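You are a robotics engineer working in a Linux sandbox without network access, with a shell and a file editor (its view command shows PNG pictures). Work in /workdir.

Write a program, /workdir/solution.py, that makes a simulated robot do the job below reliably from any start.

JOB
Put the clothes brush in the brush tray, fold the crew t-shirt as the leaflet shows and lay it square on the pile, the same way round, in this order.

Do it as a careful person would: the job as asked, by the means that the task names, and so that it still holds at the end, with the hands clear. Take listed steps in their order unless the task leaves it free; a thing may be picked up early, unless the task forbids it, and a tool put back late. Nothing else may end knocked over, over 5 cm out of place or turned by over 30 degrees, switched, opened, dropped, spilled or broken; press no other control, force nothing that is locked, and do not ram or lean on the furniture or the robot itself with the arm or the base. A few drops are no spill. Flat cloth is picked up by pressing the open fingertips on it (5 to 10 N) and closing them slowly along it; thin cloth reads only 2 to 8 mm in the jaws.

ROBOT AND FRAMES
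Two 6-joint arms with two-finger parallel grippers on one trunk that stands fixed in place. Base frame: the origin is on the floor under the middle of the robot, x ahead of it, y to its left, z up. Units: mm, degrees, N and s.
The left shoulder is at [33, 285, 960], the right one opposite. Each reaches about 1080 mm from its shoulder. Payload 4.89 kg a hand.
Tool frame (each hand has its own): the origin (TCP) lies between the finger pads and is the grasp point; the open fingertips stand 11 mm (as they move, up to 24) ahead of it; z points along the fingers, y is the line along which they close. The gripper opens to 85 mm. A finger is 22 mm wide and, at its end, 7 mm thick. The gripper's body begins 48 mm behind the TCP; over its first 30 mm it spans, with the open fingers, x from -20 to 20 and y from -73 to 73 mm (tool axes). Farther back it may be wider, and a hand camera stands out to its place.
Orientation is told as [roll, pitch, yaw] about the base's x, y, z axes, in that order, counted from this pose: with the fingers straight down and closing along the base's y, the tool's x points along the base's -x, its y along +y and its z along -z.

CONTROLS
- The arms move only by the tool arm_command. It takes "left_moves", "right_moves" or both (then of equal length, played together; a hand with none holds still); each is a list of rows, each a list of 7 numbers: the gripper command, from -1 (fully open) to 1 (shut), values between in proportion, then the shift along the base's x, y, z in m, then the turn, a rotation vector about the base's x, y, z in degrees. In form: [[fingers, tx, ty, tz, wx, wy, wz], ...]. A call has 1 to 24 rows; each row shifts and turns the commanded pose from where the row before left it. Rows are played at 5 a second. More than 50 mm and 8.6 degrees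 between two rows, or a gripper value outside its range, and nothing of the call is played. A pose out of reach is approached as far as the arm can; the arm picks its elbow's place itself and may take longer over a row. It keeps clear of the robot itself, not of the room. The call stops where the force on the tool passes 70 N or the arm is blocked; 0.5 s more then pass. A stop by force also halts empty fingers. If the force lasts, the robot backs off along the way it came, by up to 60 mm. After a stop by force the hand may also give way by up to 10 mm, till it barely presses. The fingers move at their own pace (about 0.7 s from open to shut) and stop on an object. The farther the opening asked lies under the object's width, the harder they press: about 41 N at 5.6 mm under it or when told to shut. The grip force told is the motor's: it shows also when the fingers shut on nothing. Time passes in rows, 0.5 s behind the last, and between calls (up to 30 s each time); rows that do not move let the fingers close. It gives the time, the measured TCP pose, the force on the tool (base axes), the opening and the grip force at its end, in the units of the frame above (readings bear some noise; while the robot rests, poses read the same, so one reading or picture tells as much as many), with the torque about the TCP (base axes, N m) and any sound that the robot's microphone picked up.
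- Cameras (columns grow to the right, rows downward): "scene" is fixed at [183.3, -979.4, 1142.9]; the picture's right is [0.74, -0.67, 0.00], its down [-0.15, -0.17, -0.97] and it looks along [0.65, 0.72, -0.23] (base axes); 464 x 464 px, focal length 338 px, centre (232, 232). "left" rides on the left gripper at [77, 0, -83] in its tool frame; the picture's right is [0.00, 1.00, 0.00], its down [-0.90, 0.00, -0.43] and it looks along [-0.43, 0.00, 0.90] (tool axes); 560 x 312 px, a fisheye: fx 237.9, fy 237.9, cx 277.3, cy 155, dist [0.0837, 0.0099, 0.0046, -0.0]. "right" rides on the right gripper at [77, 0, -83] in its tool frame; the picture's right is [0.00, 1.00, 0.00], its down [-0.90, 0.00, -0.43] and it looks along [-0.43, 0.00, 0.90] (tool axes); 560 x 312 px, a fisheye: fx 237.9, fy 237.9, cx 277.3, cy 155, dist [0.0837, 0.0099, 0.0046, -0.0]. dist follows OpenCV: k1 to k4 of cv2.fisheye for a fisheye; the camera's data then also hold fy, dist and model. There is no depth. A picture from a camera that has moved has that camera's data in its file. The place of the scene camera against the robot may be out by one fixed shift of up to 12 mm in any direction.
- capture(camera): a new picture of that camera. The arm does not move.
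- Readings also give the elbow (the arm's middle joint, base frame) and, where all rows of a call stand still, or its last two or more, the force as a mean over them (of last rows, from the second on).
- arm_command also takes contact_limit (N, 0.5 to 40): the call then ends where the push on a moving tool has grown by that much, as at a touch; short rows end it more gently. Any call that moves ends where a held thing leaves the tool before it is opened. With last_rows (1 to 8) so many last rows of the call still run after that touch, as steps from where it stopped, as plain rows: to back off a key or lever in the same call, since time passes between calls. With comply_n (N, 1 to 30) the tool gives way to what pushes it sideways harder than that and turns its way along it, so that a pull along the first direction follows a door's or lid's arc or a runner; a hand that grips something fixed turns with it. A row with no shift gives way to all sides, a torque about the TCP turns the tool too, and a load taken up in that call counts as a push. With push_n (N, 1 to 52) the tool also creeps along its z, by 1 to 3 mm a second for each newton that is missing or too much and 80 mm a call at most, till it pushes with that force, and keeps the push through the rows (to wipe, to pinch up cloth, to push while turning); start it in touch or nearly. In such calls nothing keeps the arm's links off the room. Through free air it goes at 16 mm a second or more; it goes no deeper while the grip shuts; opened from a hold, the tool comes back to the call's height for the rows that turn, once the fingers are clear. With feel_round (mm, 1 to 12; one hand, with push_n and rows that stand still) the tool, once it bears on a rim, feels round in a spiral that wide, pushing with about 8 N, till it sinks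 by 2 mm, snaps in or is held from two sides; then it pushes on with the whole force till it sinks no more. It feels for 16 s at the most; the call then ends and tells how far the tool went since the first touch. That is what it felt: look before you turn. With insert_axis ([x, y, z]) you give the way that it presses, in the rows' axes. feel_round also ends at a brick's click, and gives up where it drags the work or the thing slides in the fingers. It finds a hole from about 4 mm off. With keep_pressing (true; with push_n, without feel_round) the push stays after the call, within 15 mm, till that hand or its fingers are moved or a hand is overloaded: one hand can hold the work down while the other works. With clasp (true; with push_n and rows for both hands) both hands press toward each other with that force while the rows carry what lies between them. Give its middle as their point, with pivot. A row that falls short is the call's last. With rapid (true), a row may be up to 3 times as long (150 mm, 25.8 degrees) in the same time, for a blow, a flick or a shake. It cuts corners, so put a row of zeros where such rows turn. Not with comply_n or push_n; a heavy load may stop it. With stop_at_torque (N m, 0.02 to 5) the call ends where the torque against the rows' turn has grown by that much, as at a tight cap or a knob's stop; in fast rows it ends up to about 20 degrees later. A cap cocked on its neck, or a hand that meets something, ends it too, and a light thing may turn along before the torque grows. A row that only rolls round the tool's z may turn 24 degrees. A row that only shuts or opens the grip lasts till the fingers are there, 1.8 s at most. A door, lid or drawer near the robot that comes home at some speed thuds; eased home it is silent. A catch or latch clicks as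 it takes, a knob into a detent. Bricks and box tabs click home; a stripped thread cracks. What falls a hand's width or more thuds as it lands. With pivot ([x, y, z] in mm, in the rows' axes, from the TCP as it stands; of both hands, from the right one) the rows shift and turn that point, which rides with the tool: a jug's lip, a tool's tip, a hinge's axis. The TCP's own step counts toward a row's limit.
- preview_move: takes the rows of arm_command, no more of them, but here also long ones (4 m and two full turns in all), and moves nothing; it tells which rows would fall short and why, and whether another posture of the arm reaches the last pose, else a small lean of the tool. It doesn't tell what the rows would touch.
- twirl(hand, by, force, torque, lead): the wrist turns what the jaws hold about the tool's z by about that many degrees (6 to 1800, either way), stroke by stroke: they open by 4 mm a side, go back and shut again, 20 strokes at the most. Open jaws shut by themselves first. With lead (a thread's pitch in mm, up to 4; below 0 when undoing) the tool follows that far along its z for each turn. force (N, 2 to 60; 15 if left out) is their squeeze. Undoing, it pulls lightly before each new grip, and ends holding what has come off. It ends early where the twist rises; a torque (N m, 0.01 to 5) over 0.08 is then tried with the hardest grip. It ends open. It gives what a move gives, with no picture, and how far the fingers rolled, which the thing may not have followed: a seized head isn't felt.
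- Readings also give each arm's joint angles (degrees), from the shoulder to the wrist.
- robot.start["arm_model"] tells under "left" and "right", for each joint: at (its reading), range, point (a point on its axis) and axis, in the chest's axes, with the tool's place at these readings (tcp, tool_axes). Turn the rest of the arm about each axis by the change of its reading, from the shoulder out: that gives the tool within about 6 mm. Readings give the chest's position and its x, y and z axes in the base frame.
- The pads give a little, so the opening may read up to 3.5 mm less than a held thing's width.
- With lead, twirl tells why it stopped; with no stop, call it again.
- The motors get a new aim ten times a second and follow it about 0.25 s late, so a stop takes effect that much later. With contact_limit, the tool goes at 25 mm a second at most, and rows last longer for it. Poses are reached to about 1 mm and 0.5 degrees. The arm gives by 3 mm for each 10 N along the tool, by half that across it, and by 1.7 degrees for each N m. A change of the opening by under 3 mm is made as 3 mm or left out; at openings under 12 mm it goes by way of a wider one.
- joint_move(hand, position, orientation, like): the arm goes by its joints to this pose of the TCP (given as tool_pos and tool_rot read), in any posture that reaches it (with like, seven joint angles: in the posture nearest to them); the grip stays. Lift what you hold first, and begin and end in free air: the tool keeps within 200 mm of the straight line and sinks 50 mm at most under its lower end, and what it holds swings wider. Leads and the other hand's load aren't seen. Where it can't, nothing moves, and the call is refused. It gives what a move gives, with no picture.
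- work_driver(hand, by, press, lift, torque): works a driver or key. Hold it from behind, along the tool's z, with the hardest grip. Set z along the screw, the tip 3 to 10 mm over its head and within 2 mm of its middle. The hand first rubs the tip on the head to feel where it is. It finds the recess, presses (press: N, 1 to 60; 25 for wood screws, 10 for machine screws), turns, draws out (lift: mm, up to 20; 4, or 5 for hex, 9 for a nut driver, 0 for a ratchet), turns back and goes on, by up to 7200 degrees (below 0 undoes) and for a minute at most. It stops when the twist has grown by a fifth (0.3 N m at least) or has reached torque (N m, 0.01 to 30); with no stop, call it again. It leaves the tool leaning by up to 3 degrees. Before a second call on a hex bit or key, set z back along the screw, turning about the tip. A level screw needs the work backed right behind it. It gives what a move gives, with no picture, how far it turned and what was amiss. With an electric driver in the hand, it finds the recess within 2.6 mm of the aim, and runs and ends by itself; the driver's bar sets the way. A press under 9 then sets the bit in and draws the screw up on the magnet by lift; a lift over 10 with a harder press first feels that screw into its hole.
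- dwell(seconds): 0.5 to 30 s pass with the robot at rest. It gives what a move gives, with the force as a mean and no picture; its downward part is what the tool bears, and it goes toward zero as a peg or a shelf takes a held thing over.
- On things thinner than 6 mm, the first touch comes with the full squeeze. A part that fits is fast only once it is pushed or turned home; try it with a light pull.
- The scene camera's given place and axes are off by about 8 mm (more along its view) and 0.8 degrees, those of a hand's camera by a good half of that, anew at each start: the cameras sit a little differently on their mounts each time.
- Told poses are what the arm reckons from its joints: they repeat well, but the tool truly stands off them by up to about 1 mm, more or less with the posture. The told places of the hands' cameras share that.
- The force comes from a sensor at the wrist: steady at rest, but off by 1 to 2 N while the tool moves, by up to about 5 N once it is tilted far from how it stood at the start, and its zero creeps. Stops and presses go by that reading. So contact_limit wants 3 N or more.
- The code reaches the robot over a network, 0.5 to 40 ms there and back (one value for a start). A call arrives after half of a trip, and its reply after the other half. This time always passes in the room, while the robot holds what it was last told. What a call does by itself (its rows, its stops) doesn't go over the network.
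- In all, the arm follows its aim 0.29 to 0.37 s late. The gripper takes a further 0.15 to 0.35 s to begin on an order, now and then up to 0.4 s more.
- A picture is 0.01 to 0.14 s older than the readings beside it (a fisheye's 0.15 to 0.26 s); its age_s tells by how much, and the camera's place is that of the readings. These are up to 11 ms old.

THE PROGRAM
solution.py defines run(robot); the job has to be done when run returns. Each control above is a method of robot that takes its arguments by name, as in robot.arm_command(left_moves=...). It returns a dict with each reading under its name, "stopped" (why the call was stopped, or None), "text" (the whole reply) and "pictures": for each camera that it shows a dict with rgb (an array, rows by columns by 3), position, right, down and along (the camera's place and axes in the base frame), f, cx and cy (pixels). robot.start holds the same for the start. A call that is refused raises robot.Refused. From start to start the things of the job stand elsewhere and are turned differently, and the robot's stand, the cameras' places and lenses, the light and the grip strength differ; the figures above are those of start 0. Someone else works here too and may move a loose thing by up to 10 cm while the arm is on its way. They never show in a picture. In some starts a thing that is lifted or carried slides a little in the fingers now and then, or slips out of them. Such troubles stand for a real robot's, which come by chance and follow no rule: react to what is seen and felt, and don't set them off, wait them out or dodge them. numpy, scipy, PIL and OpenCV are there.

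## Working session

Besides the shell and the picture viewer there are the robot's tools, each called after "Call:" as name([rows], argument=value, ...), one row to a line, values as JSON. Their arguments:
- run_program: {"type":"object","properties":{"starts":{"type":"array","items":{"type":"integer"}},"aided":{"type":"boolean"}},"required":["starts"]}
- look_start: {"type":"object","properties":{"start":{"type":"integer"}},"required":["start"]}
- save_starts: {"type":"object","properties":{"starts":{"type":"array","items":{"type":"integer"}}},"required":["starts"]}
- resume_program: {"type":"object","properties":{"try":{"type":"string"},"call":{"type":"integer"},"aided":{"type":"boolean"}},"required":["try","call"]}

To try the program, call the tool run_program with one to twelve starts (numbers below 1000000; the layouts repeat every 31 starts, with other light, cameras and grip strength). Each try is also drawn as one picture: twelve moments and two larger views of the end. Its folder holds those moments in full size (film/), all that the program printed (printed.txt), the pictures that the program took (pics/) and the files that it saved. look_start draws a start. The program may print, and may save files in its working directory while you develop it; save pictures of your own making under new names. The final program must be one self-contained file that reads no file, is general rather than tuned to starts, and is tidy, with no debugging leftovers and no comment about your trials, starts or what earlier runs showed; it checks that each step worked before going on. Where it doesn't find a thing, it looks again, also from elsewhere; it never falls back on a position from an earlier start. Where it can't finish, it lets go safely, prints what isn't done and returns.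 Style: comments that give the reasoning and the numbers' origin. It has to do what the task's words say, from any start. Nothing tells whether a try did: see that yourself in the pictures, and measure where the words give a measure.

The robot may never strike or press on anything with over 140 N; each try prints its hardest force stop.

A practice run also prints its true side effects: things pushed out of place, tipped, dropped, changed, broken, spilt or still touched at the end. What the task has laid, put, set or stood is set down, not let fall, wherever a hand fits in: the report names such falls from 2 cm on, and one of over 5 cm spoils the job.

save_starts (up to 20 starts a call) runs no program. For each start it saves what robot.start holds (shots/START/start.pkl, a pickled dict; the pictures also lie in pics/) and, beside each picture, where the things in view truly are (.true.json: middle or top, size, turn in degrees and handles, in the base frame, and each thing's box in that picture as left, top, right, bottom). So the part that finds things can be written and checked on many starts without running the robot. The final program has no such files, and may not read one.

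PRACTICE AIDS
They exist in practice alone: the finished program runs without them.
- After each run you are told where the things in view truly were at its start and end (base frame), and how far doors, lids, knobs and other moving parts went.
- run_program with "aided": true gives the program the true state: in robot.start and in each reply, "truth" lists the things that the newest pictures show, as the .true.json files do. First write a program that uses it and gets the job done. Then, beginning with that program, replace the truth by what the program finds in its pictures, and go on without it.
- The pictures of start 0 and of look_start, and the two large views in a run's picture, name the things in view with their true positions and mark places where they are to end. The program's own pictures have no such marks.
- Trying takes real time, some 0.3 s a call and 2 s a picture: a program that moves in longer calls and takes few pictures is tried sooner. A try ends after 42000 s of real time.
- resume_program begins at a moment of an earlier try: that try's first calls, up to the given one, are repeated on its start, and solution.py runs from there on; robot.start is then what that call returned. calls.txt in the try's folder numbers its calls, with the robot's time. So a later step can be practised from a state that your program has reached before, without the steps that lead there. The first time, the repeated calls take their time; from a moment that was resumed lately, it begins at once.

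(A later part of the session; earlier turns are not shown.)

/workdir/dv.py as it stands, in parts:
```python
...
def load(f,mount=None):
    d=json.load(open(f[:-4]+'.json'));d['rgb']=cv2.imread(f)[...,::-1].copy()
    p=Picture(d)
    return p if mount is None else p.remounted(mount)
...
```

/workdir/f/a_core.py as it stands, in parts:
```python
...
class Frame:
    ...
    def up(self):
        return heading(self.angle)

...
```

View /workdir/runs/037_start4090/film.png

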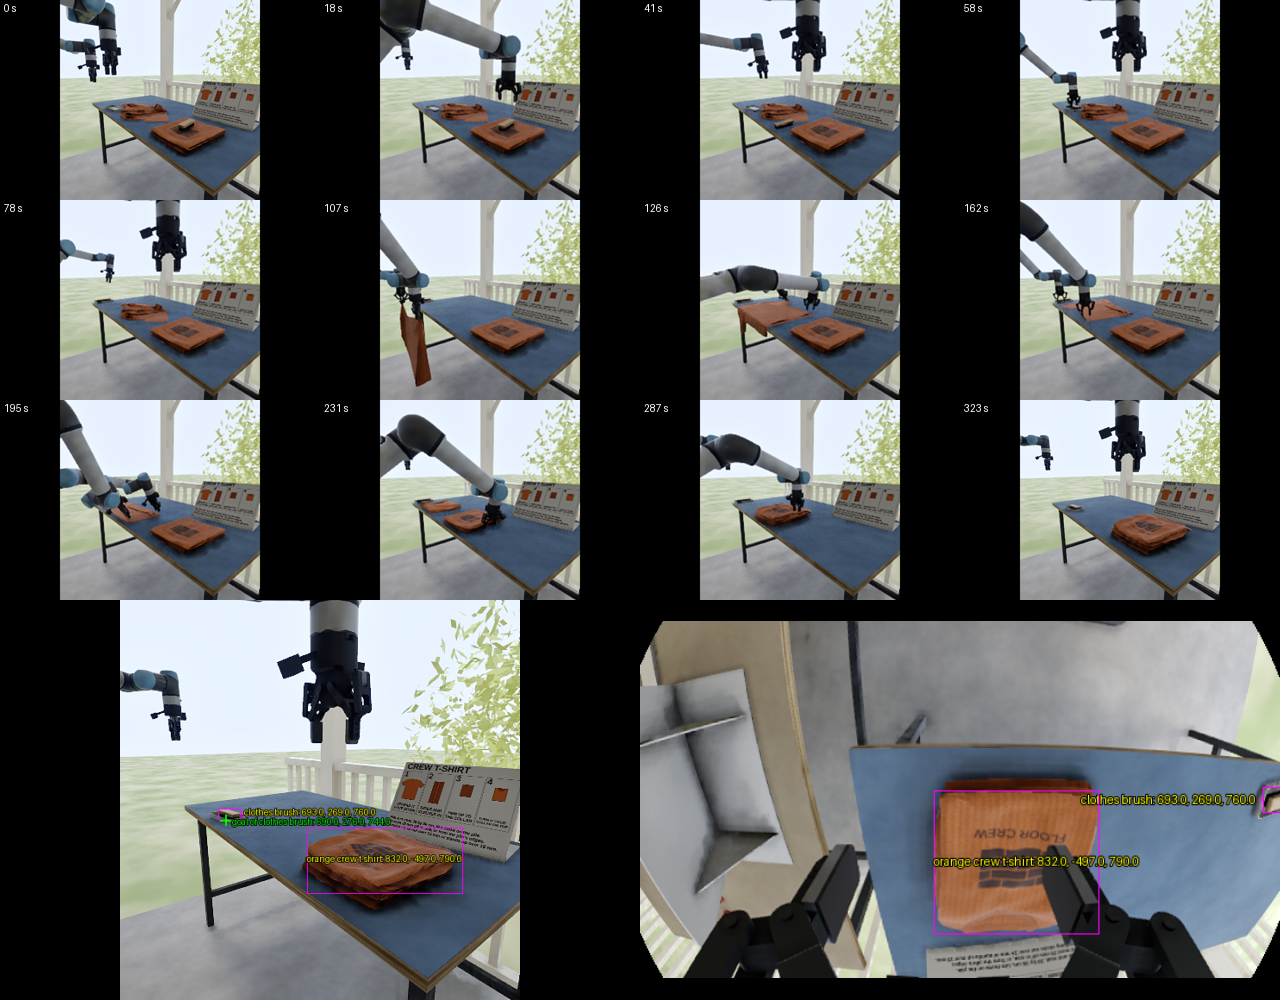

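```bash
cd /workdir && ls -la runs/037_start*/ | head -100; du -sh runs; ls runs/030_start*/ | head -20; ls
```

```text
runs/037_start3722/:
total 1552
drwxr-xr-x   2 agent agent    4096 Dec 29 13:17 .
drwxr-xr-x 277 agent agent   12288 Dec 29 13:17 ..
-rw-r--r--   1 agent agent    4638 Jan  1  1970 calls.txt
-rw-r--r--   1 agent agent 1475331 Jan  1  1970 film.png
-rw-r--r--   1 agent agent     134 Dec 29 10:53 printed.txt
-rw-r--r--   1 agent agent   79564 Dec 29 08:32 solution.py

runs/037_start3757/:
total 1236
drwxr-xr-x   2 agent agent    4096 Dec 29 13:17 .
drwxr-xr-x 277 agent agent   12288 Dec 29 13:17 ..
-rw-r--r--   1 agent agent    4658 Jan  1  1970 calls.txt
-rw-r--r--   1 agent agent 1152532 Jan  1  1970 film.png
-rw-r--r--   1 agent agent     132 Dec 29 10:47 printed.txt
-rw-r--r--   1 agent agent   79564 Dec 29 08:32 solution.py

runs/037_start3791/:
total 1268
drwxr-xr-x   2 agent agent    4096 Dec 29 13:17 .
drwxr-xr-x 277 agent agent   12288 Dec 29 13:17 ..
-rw-r--r--   1 agent agent    4589 Jan  1  1970 calls.txt
-rw-r--r--   1 agent agent 1184096 Jan  1  1970 film.png
-rw-r--r--   1 agent agent     133 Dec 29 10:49 printed.txt
-rw-r--r--   1 agent agent   79564 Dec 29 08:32 solution.py

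runs/037_start3823/:
total 1344
drwxr-xr-x   2 agent agent    4096 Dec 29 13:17 .
drwxr-xr-x 277 agent agent   12288 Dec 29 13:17 ..
-rw-r--r--   1 agent agent    4736 Jan  1  1970 calls.txt
-rw-r--r--   1 agent agent 1263067 Jan  1  1970 film.png
-rw-r--r--   1 agent agent     133 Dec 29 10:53 printed.txt
-rw-r--r--   1 agent agent   79564 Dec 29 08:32 solution.py

runs/037_start3857/:
total 1312
drwxr-xr-x   2 agent agent    4096 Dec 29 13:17 .
drwxr-xr-x 277 agent agent   12288 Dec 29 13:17 ..
-rw-r--r--   1 agent agent    4636 Jan  1  1970 calls.txt
-rw-r--r--   1 agent agent 1232550 Jan  1  1970 film.png
-rw-r--r--   1 agent agent     133 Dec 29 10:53 printed.txt
-rw-r--r--   1 agent agent   79564 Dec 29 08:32 solution.py

runs/037_start3889/:
total 1424
drwxr-xr-x   2 agent agent    4096 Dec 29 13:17 .
drwxr-xr-x 277 agent agent   12288 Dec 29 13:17 ..
-rw-r--r--   1 agent agent    4823 Jan  1  1970 calls.txt
-rw-r--r--   1 agent agent 1344595 Jan  1  1970 film.png
-rw-r--r--   1 agent agent     133 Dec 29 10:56 printed.txt
-rw-r--r--   1 agent agent   79564 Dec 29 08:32 solution.py

runs/037_start3924/:
total 1208
drwxr-xr-x   2 agent agent    4096 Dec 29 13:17 .
drwxr-xr-x 277 agent agent   12288 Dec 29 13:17 ..
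-rw-r--r--   1 agent agent    4685 Jan  1  1970 calls.txt
-rw-r--r--   1 agent agent 1123809 Jan  1  1970 film.png
-rw-r--r--   1 agent agent     133 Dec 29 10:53 printed.txt
-rw-r--r--   1 agent agent   79564 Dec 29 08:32 solution.py

runs/037_start3958/:
total 100
drwxr-xr-x   2 agent agent  4096 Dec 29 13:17 .
drwxr-xr-x 277 agent agent 12288 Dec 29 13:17 ..
-rw-r--r--   1 agent agent    64 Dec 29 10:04 printed.txt
-rw-r--r--   1 agent agent 79564 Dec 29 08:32 solution.py

runs/037_start3991/:
total 1336
drwxr-xr-x   2 agent agent    4096 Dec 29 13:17 .
drwxr-xr-x 277 agent agent   12288 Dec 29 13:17 ..
-rw-r--r--   1 agent agent    5316 Jan  1  1970 calls.txt
-rw-r--r--   1 agent agent 1256226 Jan  1  1970 film.png
-rw-r--r--   1 agent agent     132 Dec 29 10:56 printed.txt
-rw-r--r--   1 agent agent   79564 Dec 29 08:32 solution.py

runs/037_start4023/:
total 1088
drwxr-xr-x   2 agent agent    4096 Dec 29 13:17 .
drwxr-xr-x 277 agent agent   12288 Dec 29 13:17 ..
-rw-r--r--   1 agent agent    4560 Jan  1  1970 calls.txt
-rw-r--r--   1 agent agent 1001805 Jan  1  1970 film.png
-rw-r--r--   1 agent agent     133 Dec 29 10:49 printed.txt
-rw-r--r--   1 agent agent   79564 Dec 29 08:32 solution.py

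runs/037_start4057/:
total 968
drwxr-xr-x   2 agent agent   4096 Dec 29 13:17 .
drwxr-xr-x 277 agent agent  12288 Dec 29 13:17 ..
-rw-r--r--   1 agent agent   4541 Jan  1  1970 calls.txt
-rw-r--r--   1 agent agent 879484 Jan  1  1970 film.png
-rw-r--r--   1 agent agent    133 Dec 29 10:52 printed.txt
-rw-r--r--   1 agent agent  79564 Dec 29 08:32 solution.py

runs/037_start4090/:
total 1172
drwxr-xr-x   2 agent agent    4096 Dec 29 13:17 .
319M	runs
runs/030_start3010/:
calls.txt
film.png
printed.txt
solution.py

runs/030_start3015/:
calls.txt
film.png
printed.txt
solution.py

runs/030_start3017/:
calls.txt
film.png
printed.txt
solution.py

runs/030_start3019/:
calls.txt
arms.py
core.py
cy.py
cy2.py
cy3.py
dev.py
dv.py
ed.py
eq.py
ev.py
ev2.py
exp_prev.py
exp_push.py
f
f_027
f_030
fin.py
final.py
final_027.py
final_030.py
final_033.py
final_034.py
final_035.py
find.py
flags.py
fv.py
hang.py
hem.py
hm.py
hm2.py
job.py
job_012.py
job_016.py
job_019.py
job_021.py
job_022.py
job_026.py
job_only.py
last.py
lay.py
lay2.py
lib.py
light.pkl
light.py
light2.py
m29.py
m30.py
m31.py
main.py
mk.py
mk.sh
mkf.sh
mock.py
mock2.py
mock3.py
mont.py
oldlib.py
own.py
pics
pinchpics.py
post.py
pv.py
q1.py
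q2.py
reg.py
reg2.py
reg3.py
rel.py
runs
sc.py
score.py
seq.py
shots
show.py
slant.py
sol_026.py
sol_029.py
solution.py
solution_022.py
sp.py
sp2.py
sp3.py
st.py
st0.py
st2.py
st4.py
stages.py
start0
steps.py
stubs.py
stubs2.py
t1.py
t10.py
t11.py
t15.py
t2.py
t3.py
t33.py
t34.py
t34.txt
t35.py
t36.py
t37.py
t4.py
t5.py
t6.py
t7.py
t8.py
t9.py
t_find.py
t_find2.py
t_share.py
tk.py
top.py
tr.py
tru.py
ttray.py
ttray2.py
v
wid.py
x28.py
x29.py
x31.py
x32.py
x33.py
```

```bash
cd /workdir
grep -H Laid runs/03[01]_*/printed.txt | sed 's/runs.//;s/.printed.txt//' ; cat runs/037_start3958/printed.txt; python3 - <<'E'
from PIL import Image
import glob
fs=sorted(glob.glob('runs/037_*/film.png'))
print(len(fs), Image.open(fs[0]).size)
W=Image.new('RGB',(4*400,3*400))
from PIL import ImageDraw
for i,f in enumerate(fs):
    im=Image.open(f).convert('RGB').crop((880,730,1130,980)).resize((400,400),Image.LANCZOS)
    ImageDraw.Draw(im).text((3,3),f[14:18],fill=(255,255,0))
    W.paste(im,((i%4)*400,(i//4)*400))
W.save('v/end37.png')
E
```

```text
030_start3010:Laid: -5 mm across, -4 mm along and -0.5 degrees off the pile.
030_start3017:Laid: -2 mm across, -6 mm along and 1.0 degrees off the pile.
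030_start3019:Laid: 2 mm across, -12 mm along and -2.0 degrees off the pile.
030_start3020:Laid: -3 mm across, -8 mm along and -0.5 degrees off the pile.
030_start3024:Laid: -1 mm across, -16 mm along and -1.0 degrees off the pile.
030_start3025:Laid: 1 mm across, -10 mm along and -3.5 degrees off the pile.
030_start3026:Laid: -5 mm across, -8 mm along and 0.0 degrees off the pile.
030_start3029:Laid: -1 mm across, -14 mm along and -2.0 degrees off the pile.
030_start3030:Laid: -9 mm across, -10 mm along and -1.0 degrees off the pile.
030_start3032:Laid: -1 mm across, -16 mm along and -0.5 degrees off the pile.
030_start3034:Laid: -2 mm across, -13 mm along and -5.0 degrees off the pile.
031_start3015:Laid: -14 mm across, -18 mm along and 1.0 degrees off the pile.
031_start3102:Laid: -2 mm across, -8 mm along and -3.5 degrees off the pile.
031_start3106:Laid: -2 mm across, -18 mm along and 3.0 degrees off the pile.
031_start3109:Laid: -7 mm across, -10 mm along and -3.0 degrees off the pile.
031_start3110:Laid: -1 mm across, -16 mm along and 1.0 degrees off the pile.
031_start3113:Laid: -6 mm across, -18 mm along and 1.0 degrees off the pile.
031_start3123:Laid: -5 mm across, -6 mm along and 1.0 degrees off the pile.
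031_start3125:Laid: -14 mm across, -6 mm along and 0.5 degrees off the pile.
031_start3127:Laid: -4 mm across, -8 mm along and 0.0 degrees off the pile.
031_start3137:Laid: -0 mm across, -16 mm along and 2.5 degrees off the pile.
031_start3144:Laid: -3 mm across, -11 mm along and 4.0 degrees off the pile.
031_start3158:Laid: -6 mm across, -16 mm along and 1.0 degrees off the pile.
Folded: 278 mm wide at the collar, 292 at the crease, 356 long.
11 (1280, 1000)
```

View /workdir/v/end37.png

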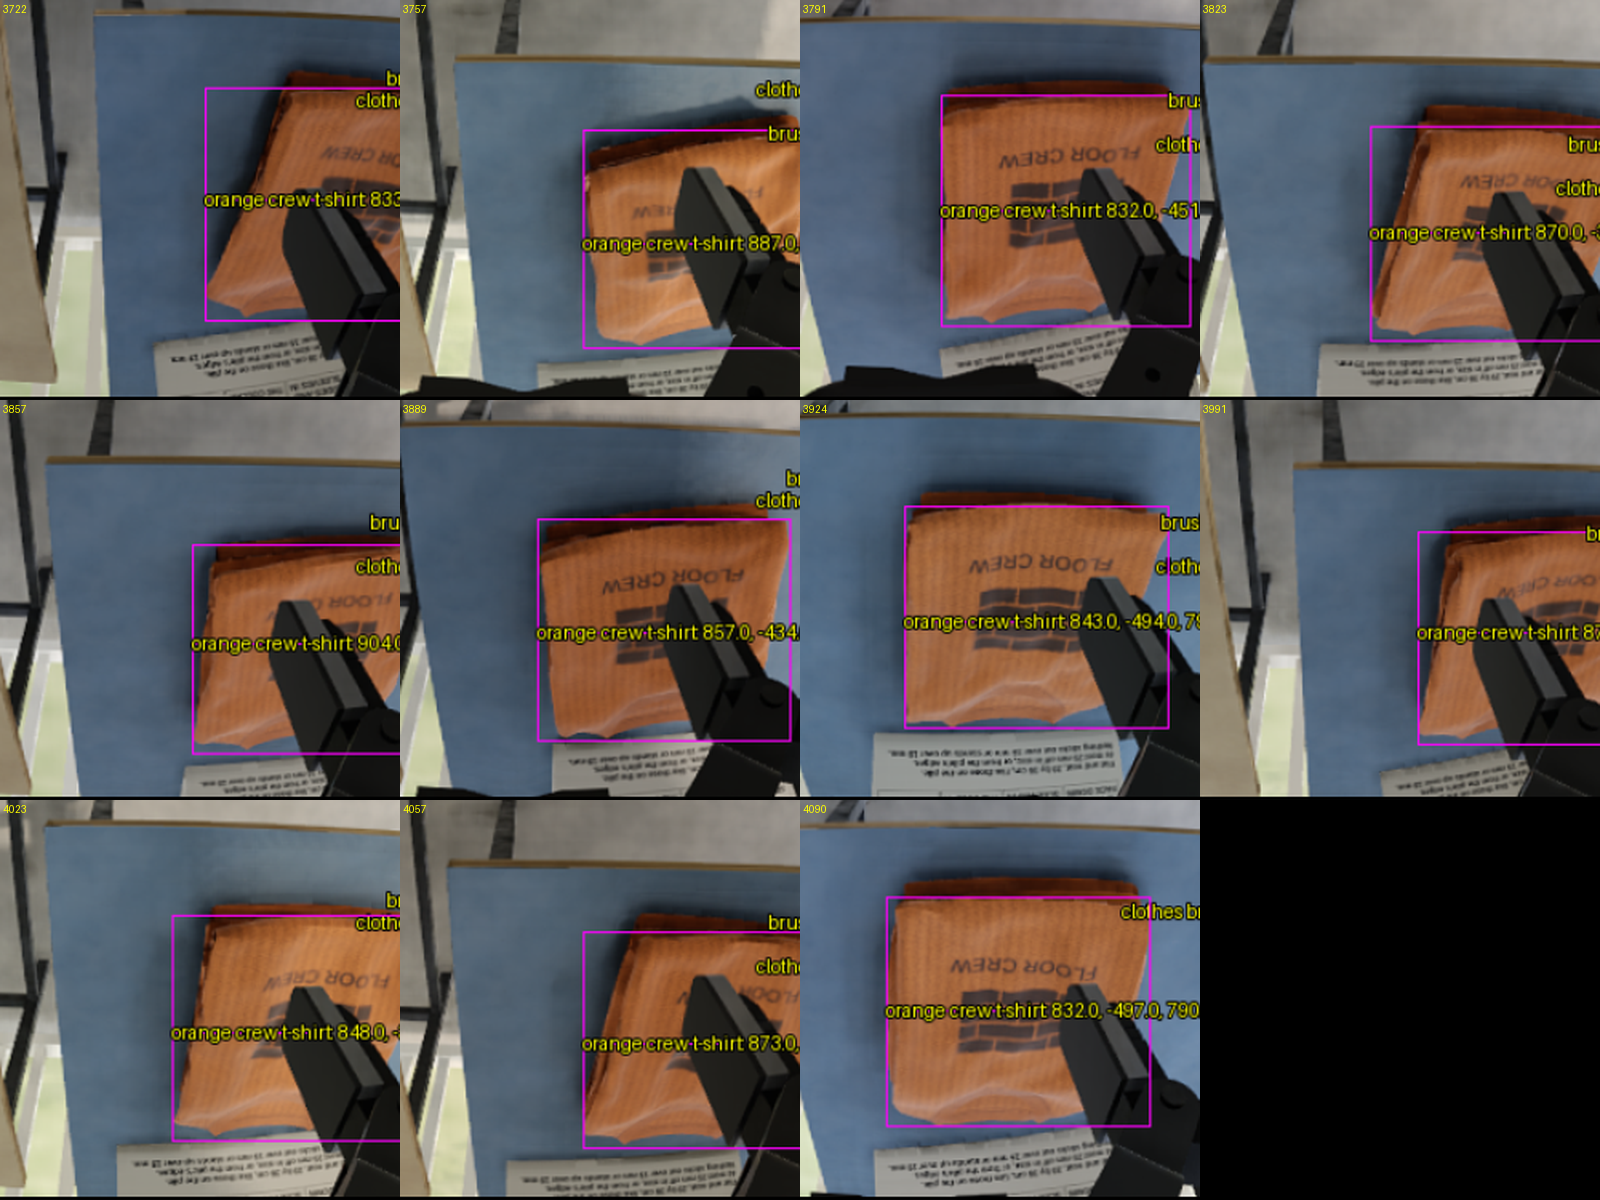

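```bash
cd /workdir && ls -lt v | head -30; cat ev2.py; cat fv.py; ls shots | wc -l; ls shots/0 shots/0/* 2>/dev/null | head -20; ls start0/pics
```

```text
total 71072
-rw-r--r-- 1 agent agent 1445076 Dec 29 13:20 end37.png
-rw-r--r-- 1 agent agent 1055651 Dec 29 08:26 a.png
-rw-r--r-- 1 agent agent 1854050 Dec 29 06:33 b.png
-rw-r--r-- 1 agent agent 2099731 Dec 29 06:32 e.png
-rw-r--r-- 1 agent agent  500360 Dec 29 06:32 sp.png
-rw-r--r-- 1 agent agent 1298772 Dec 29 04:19 c.png
-rw-r--r-- 1 agent agent 1078030 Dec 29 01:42 st_030_3034.png
-rw-r--r-- 1 agent agent 1105737 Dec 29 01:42 st_030_3032.png
-rw-r--r-- 1 agent agent 1087934 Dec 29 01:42 st_030_3030.png
-rw-r--r-- 1 agent agent 1122538 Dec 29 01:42 st_030_3029.png
-rw-r--r-- 1 agent agent 1107081 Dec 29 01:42 st_030_3026.png
-rw-r--r-- 1 agent agent 1081022 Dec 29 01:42 st_030_3025.png
-rw-r--r-- 1 agent agent 1027353 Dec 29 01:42 st_030_3024.png
-rw-r--r-- 1 agent agent 1044564 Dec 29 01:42 st_030_3020.png
-rw-r--r-- 1 agent agent  998806 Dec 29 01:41 st_030_3019.png
-rw-r--r-- 1 agent agent 1110089 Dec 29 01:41 st_030_3017.png
-rw-r--r-- 1 agent agent 1039419 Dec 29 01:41 st_030_3010.png
-rw-r--r-- 1 agent agent 1137155 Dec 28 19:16 st_027_2026.png
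-rw-r--r-- 1 agent agent 1643479 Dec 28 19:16 st0.png
-rw-r--r-- 1 agent agent 1071369 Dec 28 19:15 st_027_2018.png
-rw-r--r-- 1 agent agent 1162607 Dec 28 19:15 st_027_2035.png
-rw-r--r-- 1 agent agent 1098657 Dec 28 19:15 st_027_2024.png
-rw-r--r-- 1 agent agent 1082175 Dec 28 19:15 st_027_2020.png
-rw-r--r-- 1 agent agent 1129174 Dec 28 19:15 st_027_2043.png
-rw-r--r-- 1 agent agent 1008415 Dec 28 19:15 st_027_2040.png
-rw-r--r-- 1 agent agent 1137490 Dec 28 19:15 st_027_2021.png
-rw-r--r-- 1 agent agent 1156738 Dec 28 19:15 st_027_2028.png
-rw-r--r-- 1 agent agent 1082320 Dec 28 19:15 st_027_2032.png
-rw-r--r-- 1 agent agent 1109066 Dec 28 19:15 st_027_2022.png
# ev2.py RUN out starts : laid shirts at z=795, with the pile's sides dotted
from ev import *
run,out=sys.argv[1:3];ims=[];labs=[]
for s in sys.argv[3:]:
    R=Run(run,s);pile,b,a,l=pile_views(R);P=R.pic(a);z=795
    im,px=ortho([P],pile,z,u0=-200,u1=200,v0=-40,v1=400,mm=float(os.environ.get('MM',1.1)))
    im=np.uint8(np.clip(im*(190/np.percentile(im[...,2],90)),0,255))
    for u in (-143,143):
        for v in range(-5,368,12): cv2.line(im,px(u,v),px(u,v+2),(0,255,0),1)
    for v in (-5,367):
        for u in range(-143,143,12): cv2.line(im,px(u,v),px(u+2,v),(0,255,0),1)
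    vs=np.arange(50,330,10.);n=len(vs)
    L=-143-edge_offsets(P,pile(-143+0*vs,vs),np.tile(-pile.across,(n,1)),z,50);Rr=143+edge_offsets(P,pile(143+0*vs,vs),np.tile(pile.across,(n,1)),z,50)
    top=''
    if os.path.exists(R.dir+'/log.txt'):
        m=re.findall(r"'top_z': ([\d.]+)",open(R.dir+'/log.txt').read());top=m[-1] if m else ''
    print(s,'left %.0f right %.0f widest %.0f'%(np.nanmin(L),np.nanmax(Rr),np.nanmax(Rr-L)),'L',L[::5].round(),'R',Rr[::5].round(),top)
    ims.append(im);labs.append(s)
mont(ims,4,out,labs)
# dev loader for the final program's functions + a run's pictures
import glob,json,re,sys,ast,os
from final import *
np.set_printoptions(precision=1, suppress=True, linewidth=200)
def load(f,mount=None):
    d=json.load(open(f[:-4]+'.json'));d['rgb']=cv2.imread(f)[...,::-1].copy()
    p=Picture(d);p.file=f
    return p if mount is None else p.remounted(mount)
class Run:
    def __init__(s,run,n):
        s.dir=f'/workdir/runs/{run}_start{n}';s.files=[f for f in sorted(glob.glob(s.dir+'/pics/*.png')) if '/000_' not in f]
        s.mount={}
        for h in HANDS:
            t,ti,o=[load(f) for f in [f for f in s.files if h in f][:3]];s.mount[h]=mount_error(o,t,ti)
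    def pic(s,f): return load(f,s.mount['left' if 'left' in f else 'right'])
    def eye(s,f): return np.array(json.load(open(f[:-4]+'.json'))['position'])
53
shots/0/start.pkl

shots/0:
pics
start.pkl

shots/0/pics:
000_left.json
000_left.png
000_left.true.json
000_right.json
000_right.png
000_right.true.json
000_scene.json
000_scene.png
000_scene.true.json
000_left.json
000_left.png
000_right.json
000_right.png
000_scene.json
000_scene.png
```

```bash
cd /workdir && find runs -name '*.png' ! -name film.png | wc -l; find runs -type f ! -name '*.png' ! -name calls.txt ! -name printed.txt ! -name solution.py | sed 's/.*runs.//' | cut -c1-3 | sort | uniq -c; find runs -path '*03[12]_*' -type f | head -20
```

```text
0
     12 009
      6 010
      4 011
     12 012
      8 015
     12 016
     12 017
      7 018
     12 019
      8 020
     12 021
     12 022
      1 023
      4 024
      5 025
     12 026
     12 028
     12 029
     12 031
     12 032
     12 033
     12 034
     11 035
runs/032_start3230/log.txt
runs/032_start3230/calls.txt
runs/032_start3230/solution.py
runs/032_start3230/printed.txt
runs/032_start3230/film.png
runs/032_start3375/log.txt
runs/032_start3375/calls.txt
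runs/032_start3375/solution.py
runs/032_start3375/printed.txt
runs/032_start3375/film.png
runs/032_start3299/log.txt
runs/032_start3299/calls.txt
runs/032_start3299/solution.py
runs/032_start3299/printed.txt
runs/032_start3299/film.png
runs/031_start3158/log.txt
runs/031_start3158/calls.txt
runs/031_start3158/solution.py
runs/031_start3158/printed.txt
runs/031_start3158/film.png
```

```bash
cd /workdir && python3 -c "
import json
for t in json.load(open('shots/0/pics/000_right.true.json')): print(t)
"; cat runs/031_start3158/log.txt | cut -c1-900 | tail -12; cat x31.py | head -80
```

```text
time_s
things
truth {'name': 'orange crew t-shirt', 'centre': [792.0, -99.0, 792.0], 'corners': [[651.0, -253.0, 805.0], [981.0, -222.0, 784.0], [930.0, 75.0, 771.0], [613.0, 7.0, 806.0]], 'top_z': 816.0, 'own_corners': [[909.0, -17.0, 784.0], [947.0, -157.0, 785.0], [861.0, -71.0, 784.0], [891.0, -97.0, 793.0]], 'lies_open': 0.3, 'neck': [981.0, -73.0, 781.0]}
truth {'name': 'folded crew t-shirt', 'centre': [809.0, -99.0, 769.0], 'size': [286.0, 372.0, 20.0], 'yaw': -83.0, 'tilt': 0, 'foot_top_z': [760.0, 779.0]}
truth {'name': 'folded crew t-shirt', 'centre': [813.0, -89.0, 749.0], 'size': [286.0, 372.0, 20.0], 'yaw': -85.0, 'tilt': 0, 'foot_top_z': [736.0, 762.0]}
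truth {'name': 'orange crew t-shirt', 'centre': [874.0, -370.0, 792.0], 'corners': [[1032.0, -531.0, 785.0], [1046.0, -229.0, 771.0], [722.0, -228.0, 806.0], [703.0, -490.0, 804.0]], 'top_z': 816.0, 'own_corners': [[1005.0, -314.0, 784.0], [1013.0, -460.0, 784.0], [947.0, -357.0, 784.0], [971.0, -390.0, 793.0]], 'lies_open': 0.3, 'neck': [1064.0, -386.0, 781.0]}
truth {'name': 'folded crew t-shirt', 'centre': [891.0, -374.0, 769.0], 'size': [286.0, 372.0, 20.0], 'yaw': -95.0, 'tilt': 0, 'foot_top_z': [760.0, 779.0]}
truth {'name': 'folded crew t-shirt', 'centre': [895.0, -380.0, 749.0], 'size': [286.0, 372.0, 20.0], 'yaw': -97.0, 'tilt': 0, 'foot_top_z': [736.0, 762.0]}
truth {'name': 'orange crew t-shirt', 'centre': [874.0, -370.0, 792.0], 'corners': [[1032.0, -531.0, 785.0], [1046.0, -229.0, 771.0], [722.0, -228.0, 806.0], [703.0, -490.0, 804.0]], 'top_z': 816.0, 'own_corners': [[1005.0, -314.0, 784.0], [1013.0, -460.0, 784.0], [947.0, -357.0, 784.0], [971.0, -390.0, 793.0]], 'lies_open': 0.3, 'neck': [1064.0, -386.0, 781.0]}
truth {'name': 'folded crew t-shirt', 'centre': [891.0, -374.0, 769.0], 'size': [286.0, 372.0, 20.0], 'yaw': -95.0, 'tilt': 0, 'foot_top_z': [760.0, 779.0]}
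truth {'name': 'folded crew t-shirt', 'centre': [895.0, -380.0, 749.0], 'size': [286.0, 372.0, 20.0], 'yaw': -97.0, 'tilt': 0, 'foot_top_z': [736.0, 762.0]}
truth {'name': 'orange crew t-shirt', 'centre': [874.0, -370.0, 792.0], 'corners': [[1032.0, -531.0, 785.0], [1046.0, -229.0, 771.0], [722.0, -228.0, 806.0], [703.0, -490.0, 804.0]], 'top_z': 816.0, 'own_corners': [[1005.0, -314.0, 784.0], [1013.0, -460.0, 784.0], [947.0, -357.0, 784.0], [971.0, -390.0, 793.0]], 'lies_open': 0.3, 'neck': [1064.0, -386.0, 781.0]}
truth {'name': 'folded crew t-shirt', 'centre': [891.0, -374.0, 769.0], 'size': [286.0, 372.0, 20.0], 'yaw': -95.0, 'tilt': 0, 'foot_top_z': [760.0, 779.0]}
truth {'name': 'folded crew t-shirt', 'centre': [895.0, -380.0, 749.0], 'size': [286.0, 372.0, 20.0], 'yaw': -97.0, 'tilt': 0, 'foot_top_z': [736.0, 762.0]}


# ---- dev: experiment 031
import os, re
N = int(re.findall(r'start(\d+)', os.getcwd())[-1])
# start: (deeper x, lower z, keep tilt, hem depth)
V = {3106: (7, 0, 0, 36), 3113: (13, 0, 0, 24), 3127: (0, 6, 0, 36), 3123: (10, 3, 0, 36), 3110: (6, 0, 0, 24),
     3102: (6, 4, 0, 36), 3015: (10, 0, 0, 24), 3137: (7, 6, 0, 24), 3144: (0, 0, 1, 36), 3125: (5, 0, 0, 36),
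     3109: (5, 3, 0, 24), 3158: (0, 0, 0, 36)}[N]
def log(*a):
    with open('log.txt', 'a') as f: print(*a, file=f)
EXTRA = [0]
_pinch = pinch
def pinch(arms, spots, thickness=EMPTY):
    s = spots.get('right')
    if s and s.force == 0:
        place = s.place + V[0] * heading(1)
        turn = leaning('right', at(place, TABLE + 28), 1.3, 20.3, least=25)
        spots = {**spots, 'right': replace(s, place=place, height=s.height - V[1], turn=turn)}
        EXTRA[0] = (math.degrees(math.acos(-turn[2, 2])) - 25) * V[2]
        log('variant', V, 'tilt', math.degrees(math.acos(-turn[2, 2])))
    _pinch(arms, spots, thickness)
    log('pinch', arms.now['t'], {h: arms.gap(h) for h in spots}, {h: (arms.measured(h)[0] - arms.tip(h)).round(1) for h in spots})
_leaning = leaning
def leaning(hand, tip, yaw, toward=None, least=0):
    if hand == 'right' and yaw == -30 and EXTRA[0]:
        return _leaning(hand, tip, yaw, -30, int(EXTRA[0]))
    return _leaning(hand, tip, yaw, toward, least)
_pinch_end = pinch_end
def pinch_end(arms, shirt, inset, depth, gap, layers, force=Spot.force, thickness=EMPTY):
    if layers == 4:
        depth, gap = V[3], V[3] + 6
    return _pinch_end(arms, shirt, inset, depth, gap, layers, force, thickness)
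_carry = carry
def carry(arms, *ways, **options):
    _carry(arms, *ways, **options)
    log('carry', arms.now['t'], [arms.gap(h) for h in HANDS])
_picture = Arms.picture
def picture(self, hand):
    r = self.robot.capture(camera=hand)
    for t in r.get('truth', {}).get('things', []) if isinstance(r.get('truth'), dict) else r.get('truth', []):
        if 'shirt' in t['name']: log('truth', t)
    return Picture(r['pictures'][hand]).remounted(self.mount[hand])
Arms.picture = picture
```

View /workdir/v/e.png

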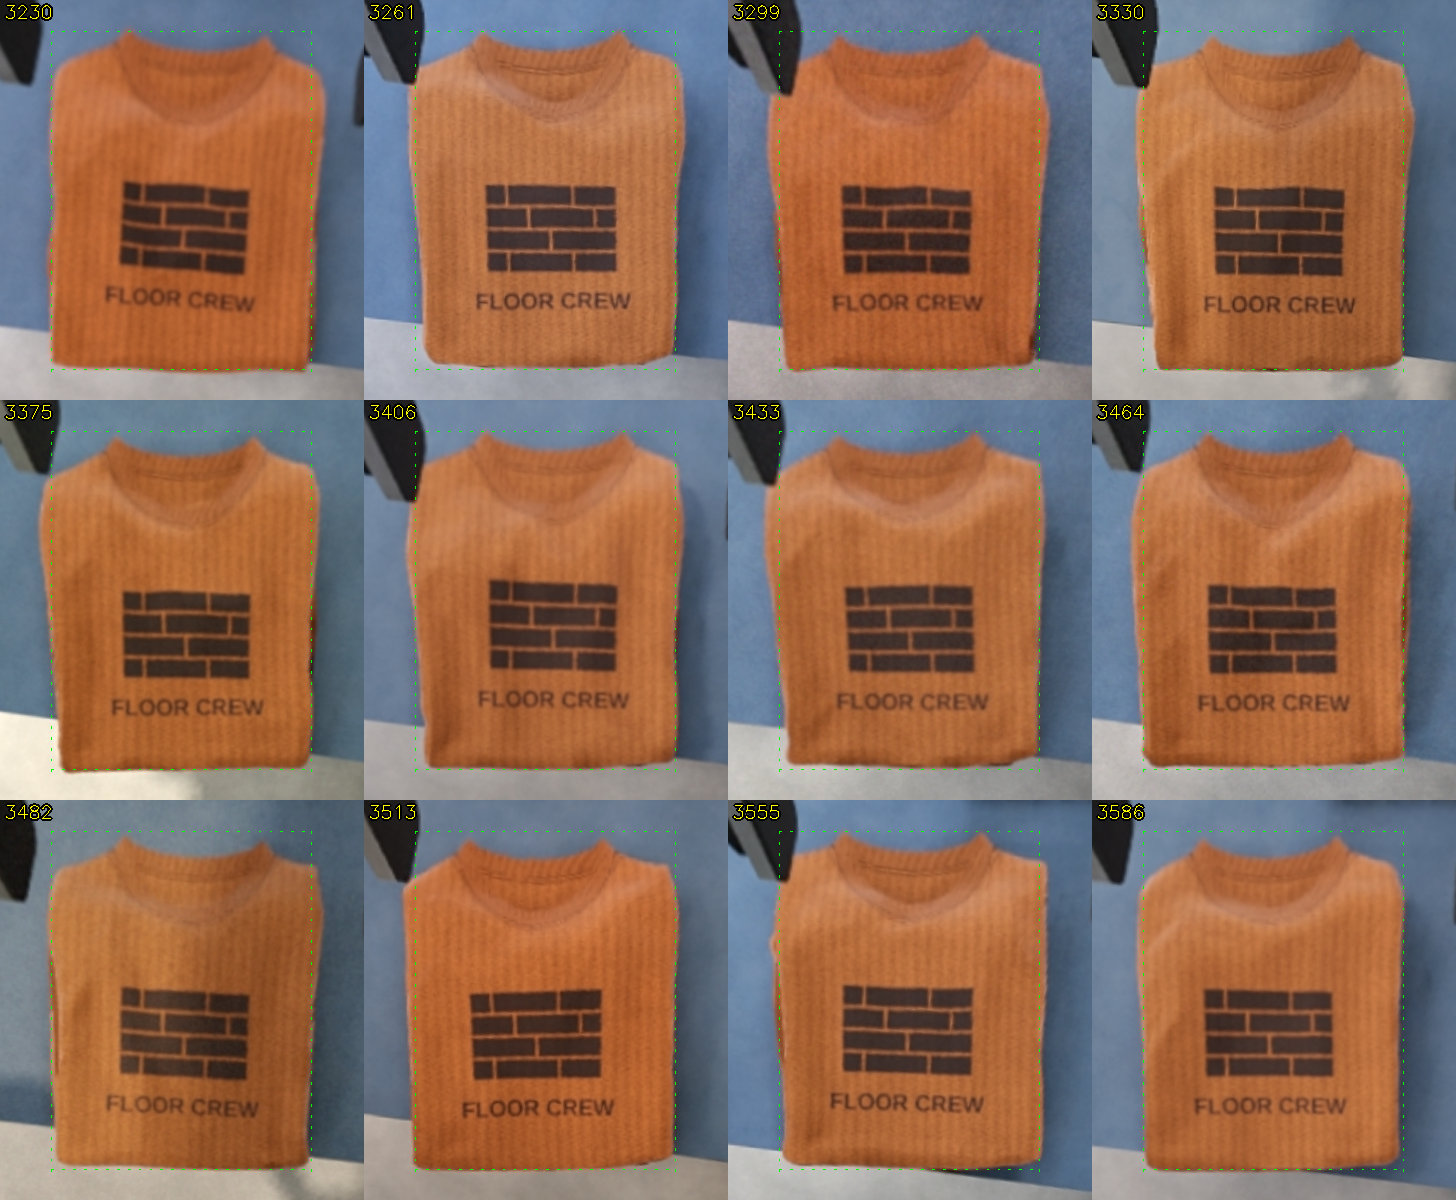

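```bash
cd /workdir && cat > t38.py <<'E'
import glob,re,ast,numpy as np,math
for d in sorted(glob.glob('runs/03[12]_*')):
    L=[ast.literal_eval(l[6:]) for l in open(d+'/log.txt') if l.startswith('truth {')]
    sh=[i for i,t in enumerate(L) if t['name'].startswith('orange')]
    got=None
    for i in sh:
        if i+1<len(L) and L[i+1]['name'].startswith('folded') and L[i+1]['centre'][2]>760 and L[i]['centre'][2]>780: got=L[i],L[i+1]
    if not got: print(d,'none');continue
    s,p=got;a=math.radians(p['yaw']+90);up=np.array([math.cos(a),math.sin(a)]);ac=np.array([up[1],-up[0]])
    f=lambda q:(round((np.array(q[:2])-p['centre'][:2])@ac),round((np.array(q[:2])-p['centre'][:2])@up))
    C=sorted([f(c) for c in s['corners']],key=lambda c:c[1])
    pr=open(d+'/printed.txt').read()
    print(d[5:],'crease',sorted(C[:2]),'shoulders',sorted(C[2:]),'neck',f(s['neck']),'mid',f(s['centre']),'top',s['top_z'],re.findall(r'-?[\d.]+(?= mm| deg| at| long)',pr))
E
python3 t38.py
```

```text
031_start3015 crease [(-124, -183), (126, -180)] shoulders [(-154, 151), (128, 162)] neck (-6, 171) mid (-6, -22) top 821.0 ['279', '292', '360', '-14', '-18', '1.0']
031_start3102 crease [(-125, -177), (139, -173)] shoulders [(-143, 145), (148, 146)] neck (17, 167) mid (0, -19) top 816.0 ['280', '290', '357', '-2', '-8', '-3.5']
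031_start3106 crease [(-127, -185), (128, -173)] shoulders [(-157, 138), (146, 162)] neck (-14, 174) mid (0, -17) top 821.0 ['293', '282', '358', '-2', '-18', '3.0']
031_start3109 crease [(-127, -183), (133, -180)] shoulders [(-140, 153), (129, 152)] neck (7, 166) mid (-3, -26) top 822.0 ['267', '288', '359', '-7', '-10', '-3.0']
031_start3110 crease [(-126, -182), (135, -167)] shoulders [(-142, 151), (136, 161)] neck (2, 172) mid (-1, -23) top 823.0 ['285', '283', '357', '-1', '-16', '1.0']
031_start3113 crease [(-129, -183), (132, -178)] shoulders [(-145, 148), (131, 157)] neck (3, 168) mid (-4, -27) top 825.0 ['273', '288', '366', '-6', '-18', '1.0']
031_start3123 crease [(-122, -184), (138, -177)] shoulders [(-149, 133), (132, 158)] neck (-5, 163) mid (2, -22) top 819.0 ['282', '288', '355', '-5', '-6', '1.0']
031_start3125 crease [(-133, -191), (131, -178)] shoulders [(-153, 147), (130, 152)] neck (-18, 166) mid (-10, -22) top 818.0 ['290', '292', '360', '-14', '-6', '0.5']
031_start3127 crease [(-133, -191), (130, -184)] shoulders [(-151, 141), (145, 148)] neck (-5, 163) mid (-3, -26) top 818.0 ['292', '293', '360', '-4', '-8', '0.0']
031_start3137 crease [(-128, -187), (133, -177)] shoulders [(-145, 151), (139, 159)] neck (-11, 172) mid (-2, -21) top 816.0 ['285', '280', '361', '-0', '-16', '2.5']
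031_start3144 crease [(-130, -192), (136, -169)] shoulders [(-158, 138), (132, 164)] neck (-28, 169) mid (-6, -19) top 817.0 ['288', '289', '356', '-3', '-11', '4.0']
031_start3158 crease [(-131, -181), (132, -177)] shoulders [(-158, 142), (144, 154)] neck (-3, 173) mid (-3, -17) top 816.0 ['292', '282', '358', '-6', '-16', '1.0']
032_start3230 crease [(-138, -182), (137, -189)] shoulders [(-143, 150), (150, 152)] neck (13, 173) mid (1, -25) top 815.0 ['294', '301', '361', '-5', '-14', '-3.5']
032_start3261 crease [(-122, -181), (136, -169)] shoulders [(-152, 148), (143, 162)] neck (6, 172) mid (3, -17) top 811.0 ['283', '282', '356', '-7', '-14', '0.0']
032_start3299 crease [(-131, -187), (131, -180)] shoulders [(-150, 144), (144, 149)] neck (-3, 168) mid (-2, -23) top 816.0 ['284', '292', '359', '-13', '-12', '-0.5']
032_start3330 crease [(-124, -188), (136, -177)] shoulders [(-140, 147), (142, 156)] neck (7, 167) mid (1, -23) top 815.0 ['287', '291', '358', '4', '-10', '-1.0']
032_start3375 crease [(-123, -193), (137, -183)] shoulders [(-156, 135), (137, 154)] neck (1, 165) mid (-1, -23) top 815.0 ['286', '295', '356', '-5', '-8', '-0.5']
032_start3406 crease [(-124, -184), (138, -177)] shoulders [(-149, 146), (146, 156)] neck (9, 171) mid (2, -19) top 820.0 ['288', '297', '358', '1', '-16', '-1.5']
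032_start3433 crease [(-127, -182), (136, -171)] shoulders [(-160, 135), (143, 156)] neck (-5, 168) mid (-2, -18) top 812.0 ['300', '288', '353', '1', '-14', '1.0']
032_start3464 crease [(-131, -183), (145, -174)] shoulders [(-142, 148), (139, 155)] neck (2, 167) mid (-1, -20) top 815.0 ['294', '307', '355', '-4', '-12', '0.0']
032_start3482 crease [(-132, -179), (142, -178)] shoulders [(-144, 141), (145, 149)] neck (11, 165) mid (3, -21) top 812.0 ['290', '294', '357', '-7', '-8', '-2.5']
032_start3513 crease [(-135, -183), (137, -167)] shoulders [(-155, 136), (133, 150)] neck (-12, 162) mid (-5, -22) top 815.0 ['295', '291', '352', '-8', '-7', '1.5']
032_start3555 crease [(-133, -173), (136, -173)] shoulders [(-143, 151), (145, 154)] neck (1, 170) mid (1, -19) top 812.0 ['288', '293', '358', '-4', '-14', '-1.0']
032_start3586 crease [(-134, -182), (125, -180)] shoulders [(-137, 147), (133, 153)] neck (-4, 166) mid (-4, -22) top 816.0 ['284', '294', '358', '-3', '-8', '-0.5']
```

```bash
cd /workdir && for d in runs/*/; do [ -f $d/film.png ] || echo "$d $(ls -la --time-style=full-iso $d | tail -n +4 | awk '{print $9,$5,substr($7,1,5)}' | tr '\n' ';') $(tail -1 $d/printed.txt 2>/dev/null | cut -c1-100)"; done; cat > t39.py <<'E'
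import glob,json,numpy as np,math
piles={}
for d in glob.glob('shots/*'):
    n=int(d.split('/')[1])%31
    for f in glob.glob(d+'/pics/*.true.json'):
        for t in json.load(open(f))['things']:
            if t['name'].startswith('folded') and t['centre'][2]>760: piles[n]=t
print(sorted(piles))
E={3722:((833,-334),(1023,-359)),3757:((887,-387),(1077,-359)),3791:((832,-451),(1018,-440)),3823:((870,-384),(1054,-399)),3857:((904,-363),(1088,-339)),3889:((857,-434),(1038,-407)),3924:((843,-494),(1028,-496)),3991:((874,-332),(1055,-325)),4023:((848,-389),(1038,-395)),4057:((873,-371),(1062,-380)),4090:((832,-497),(1021,-509))}
for s,(m,n) in E.items():
    p=piles.get(s%31)
    if not p: print(s,'?');continue
    a=math.radians(p['yaw']+90);up=np.array([math.cos(a),math.sin(a)]);ac=np.array([up[1],-up[0]])
    f=lambda q:(round((np.array(q[:2])-p['centre'][:2])@ac),round((np.array(q[:2])-p['centre'][:2])@up))
    print(s,p['centre'],p['yaw'],'mid',f(m),'neck',f(n))
E
python3 t39.py
```

```text
runs/005_start0/ printed.txt 1352 22:57;solution.py 7269 22:55; touch t=18.7 real=93 l:[764.5, 65.5, 850.8] F[0.2, -0.1, -0.2] gap 40.0/0.1 r:[879.9, -280.4, 765.0]
runs/015_start4/ log.txt 261 03:56;printed.txt 0 03:53;solution.py 47453 03:53; 
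runs/015_start7/ log.txt 261 03:56;printed.txt 0 03:53;solution.py 47453 03:53; 
runs/016_start65/ log.txt 4235 04:42;printed.txt 0 04:26;solution.py 56187 04:26; 
runs/037_start3958/ printed.txt 64 10:04;solution.py 79564 08:32; Folded: 278 mm wide at the collar, 292 at the crease, 356 long.
[3, 7, 8, 9, 10, 15, 16, 17, 18, 19, 20, 21, 22, 24, 25, 28, 30]
3722 ?
3757 ?
3791 [844.0, -448.0, 769.0] -87.0 mid (2, -12) neck (1, 174)
3823 [886.0, -384.0, 769.0] -94.0 mid (1, -16) neck (3, 169)
3857 ?
3889 ?
3924 [863.0, -491.0, 769.0] -92.0 mid (4, -20) neck (-1, 165)
3991 ?
4023 [866.0, -388.0, 769.0] -91.0 mid (1, -18) neck (4, 172)
4057 ?
4090 ?
```

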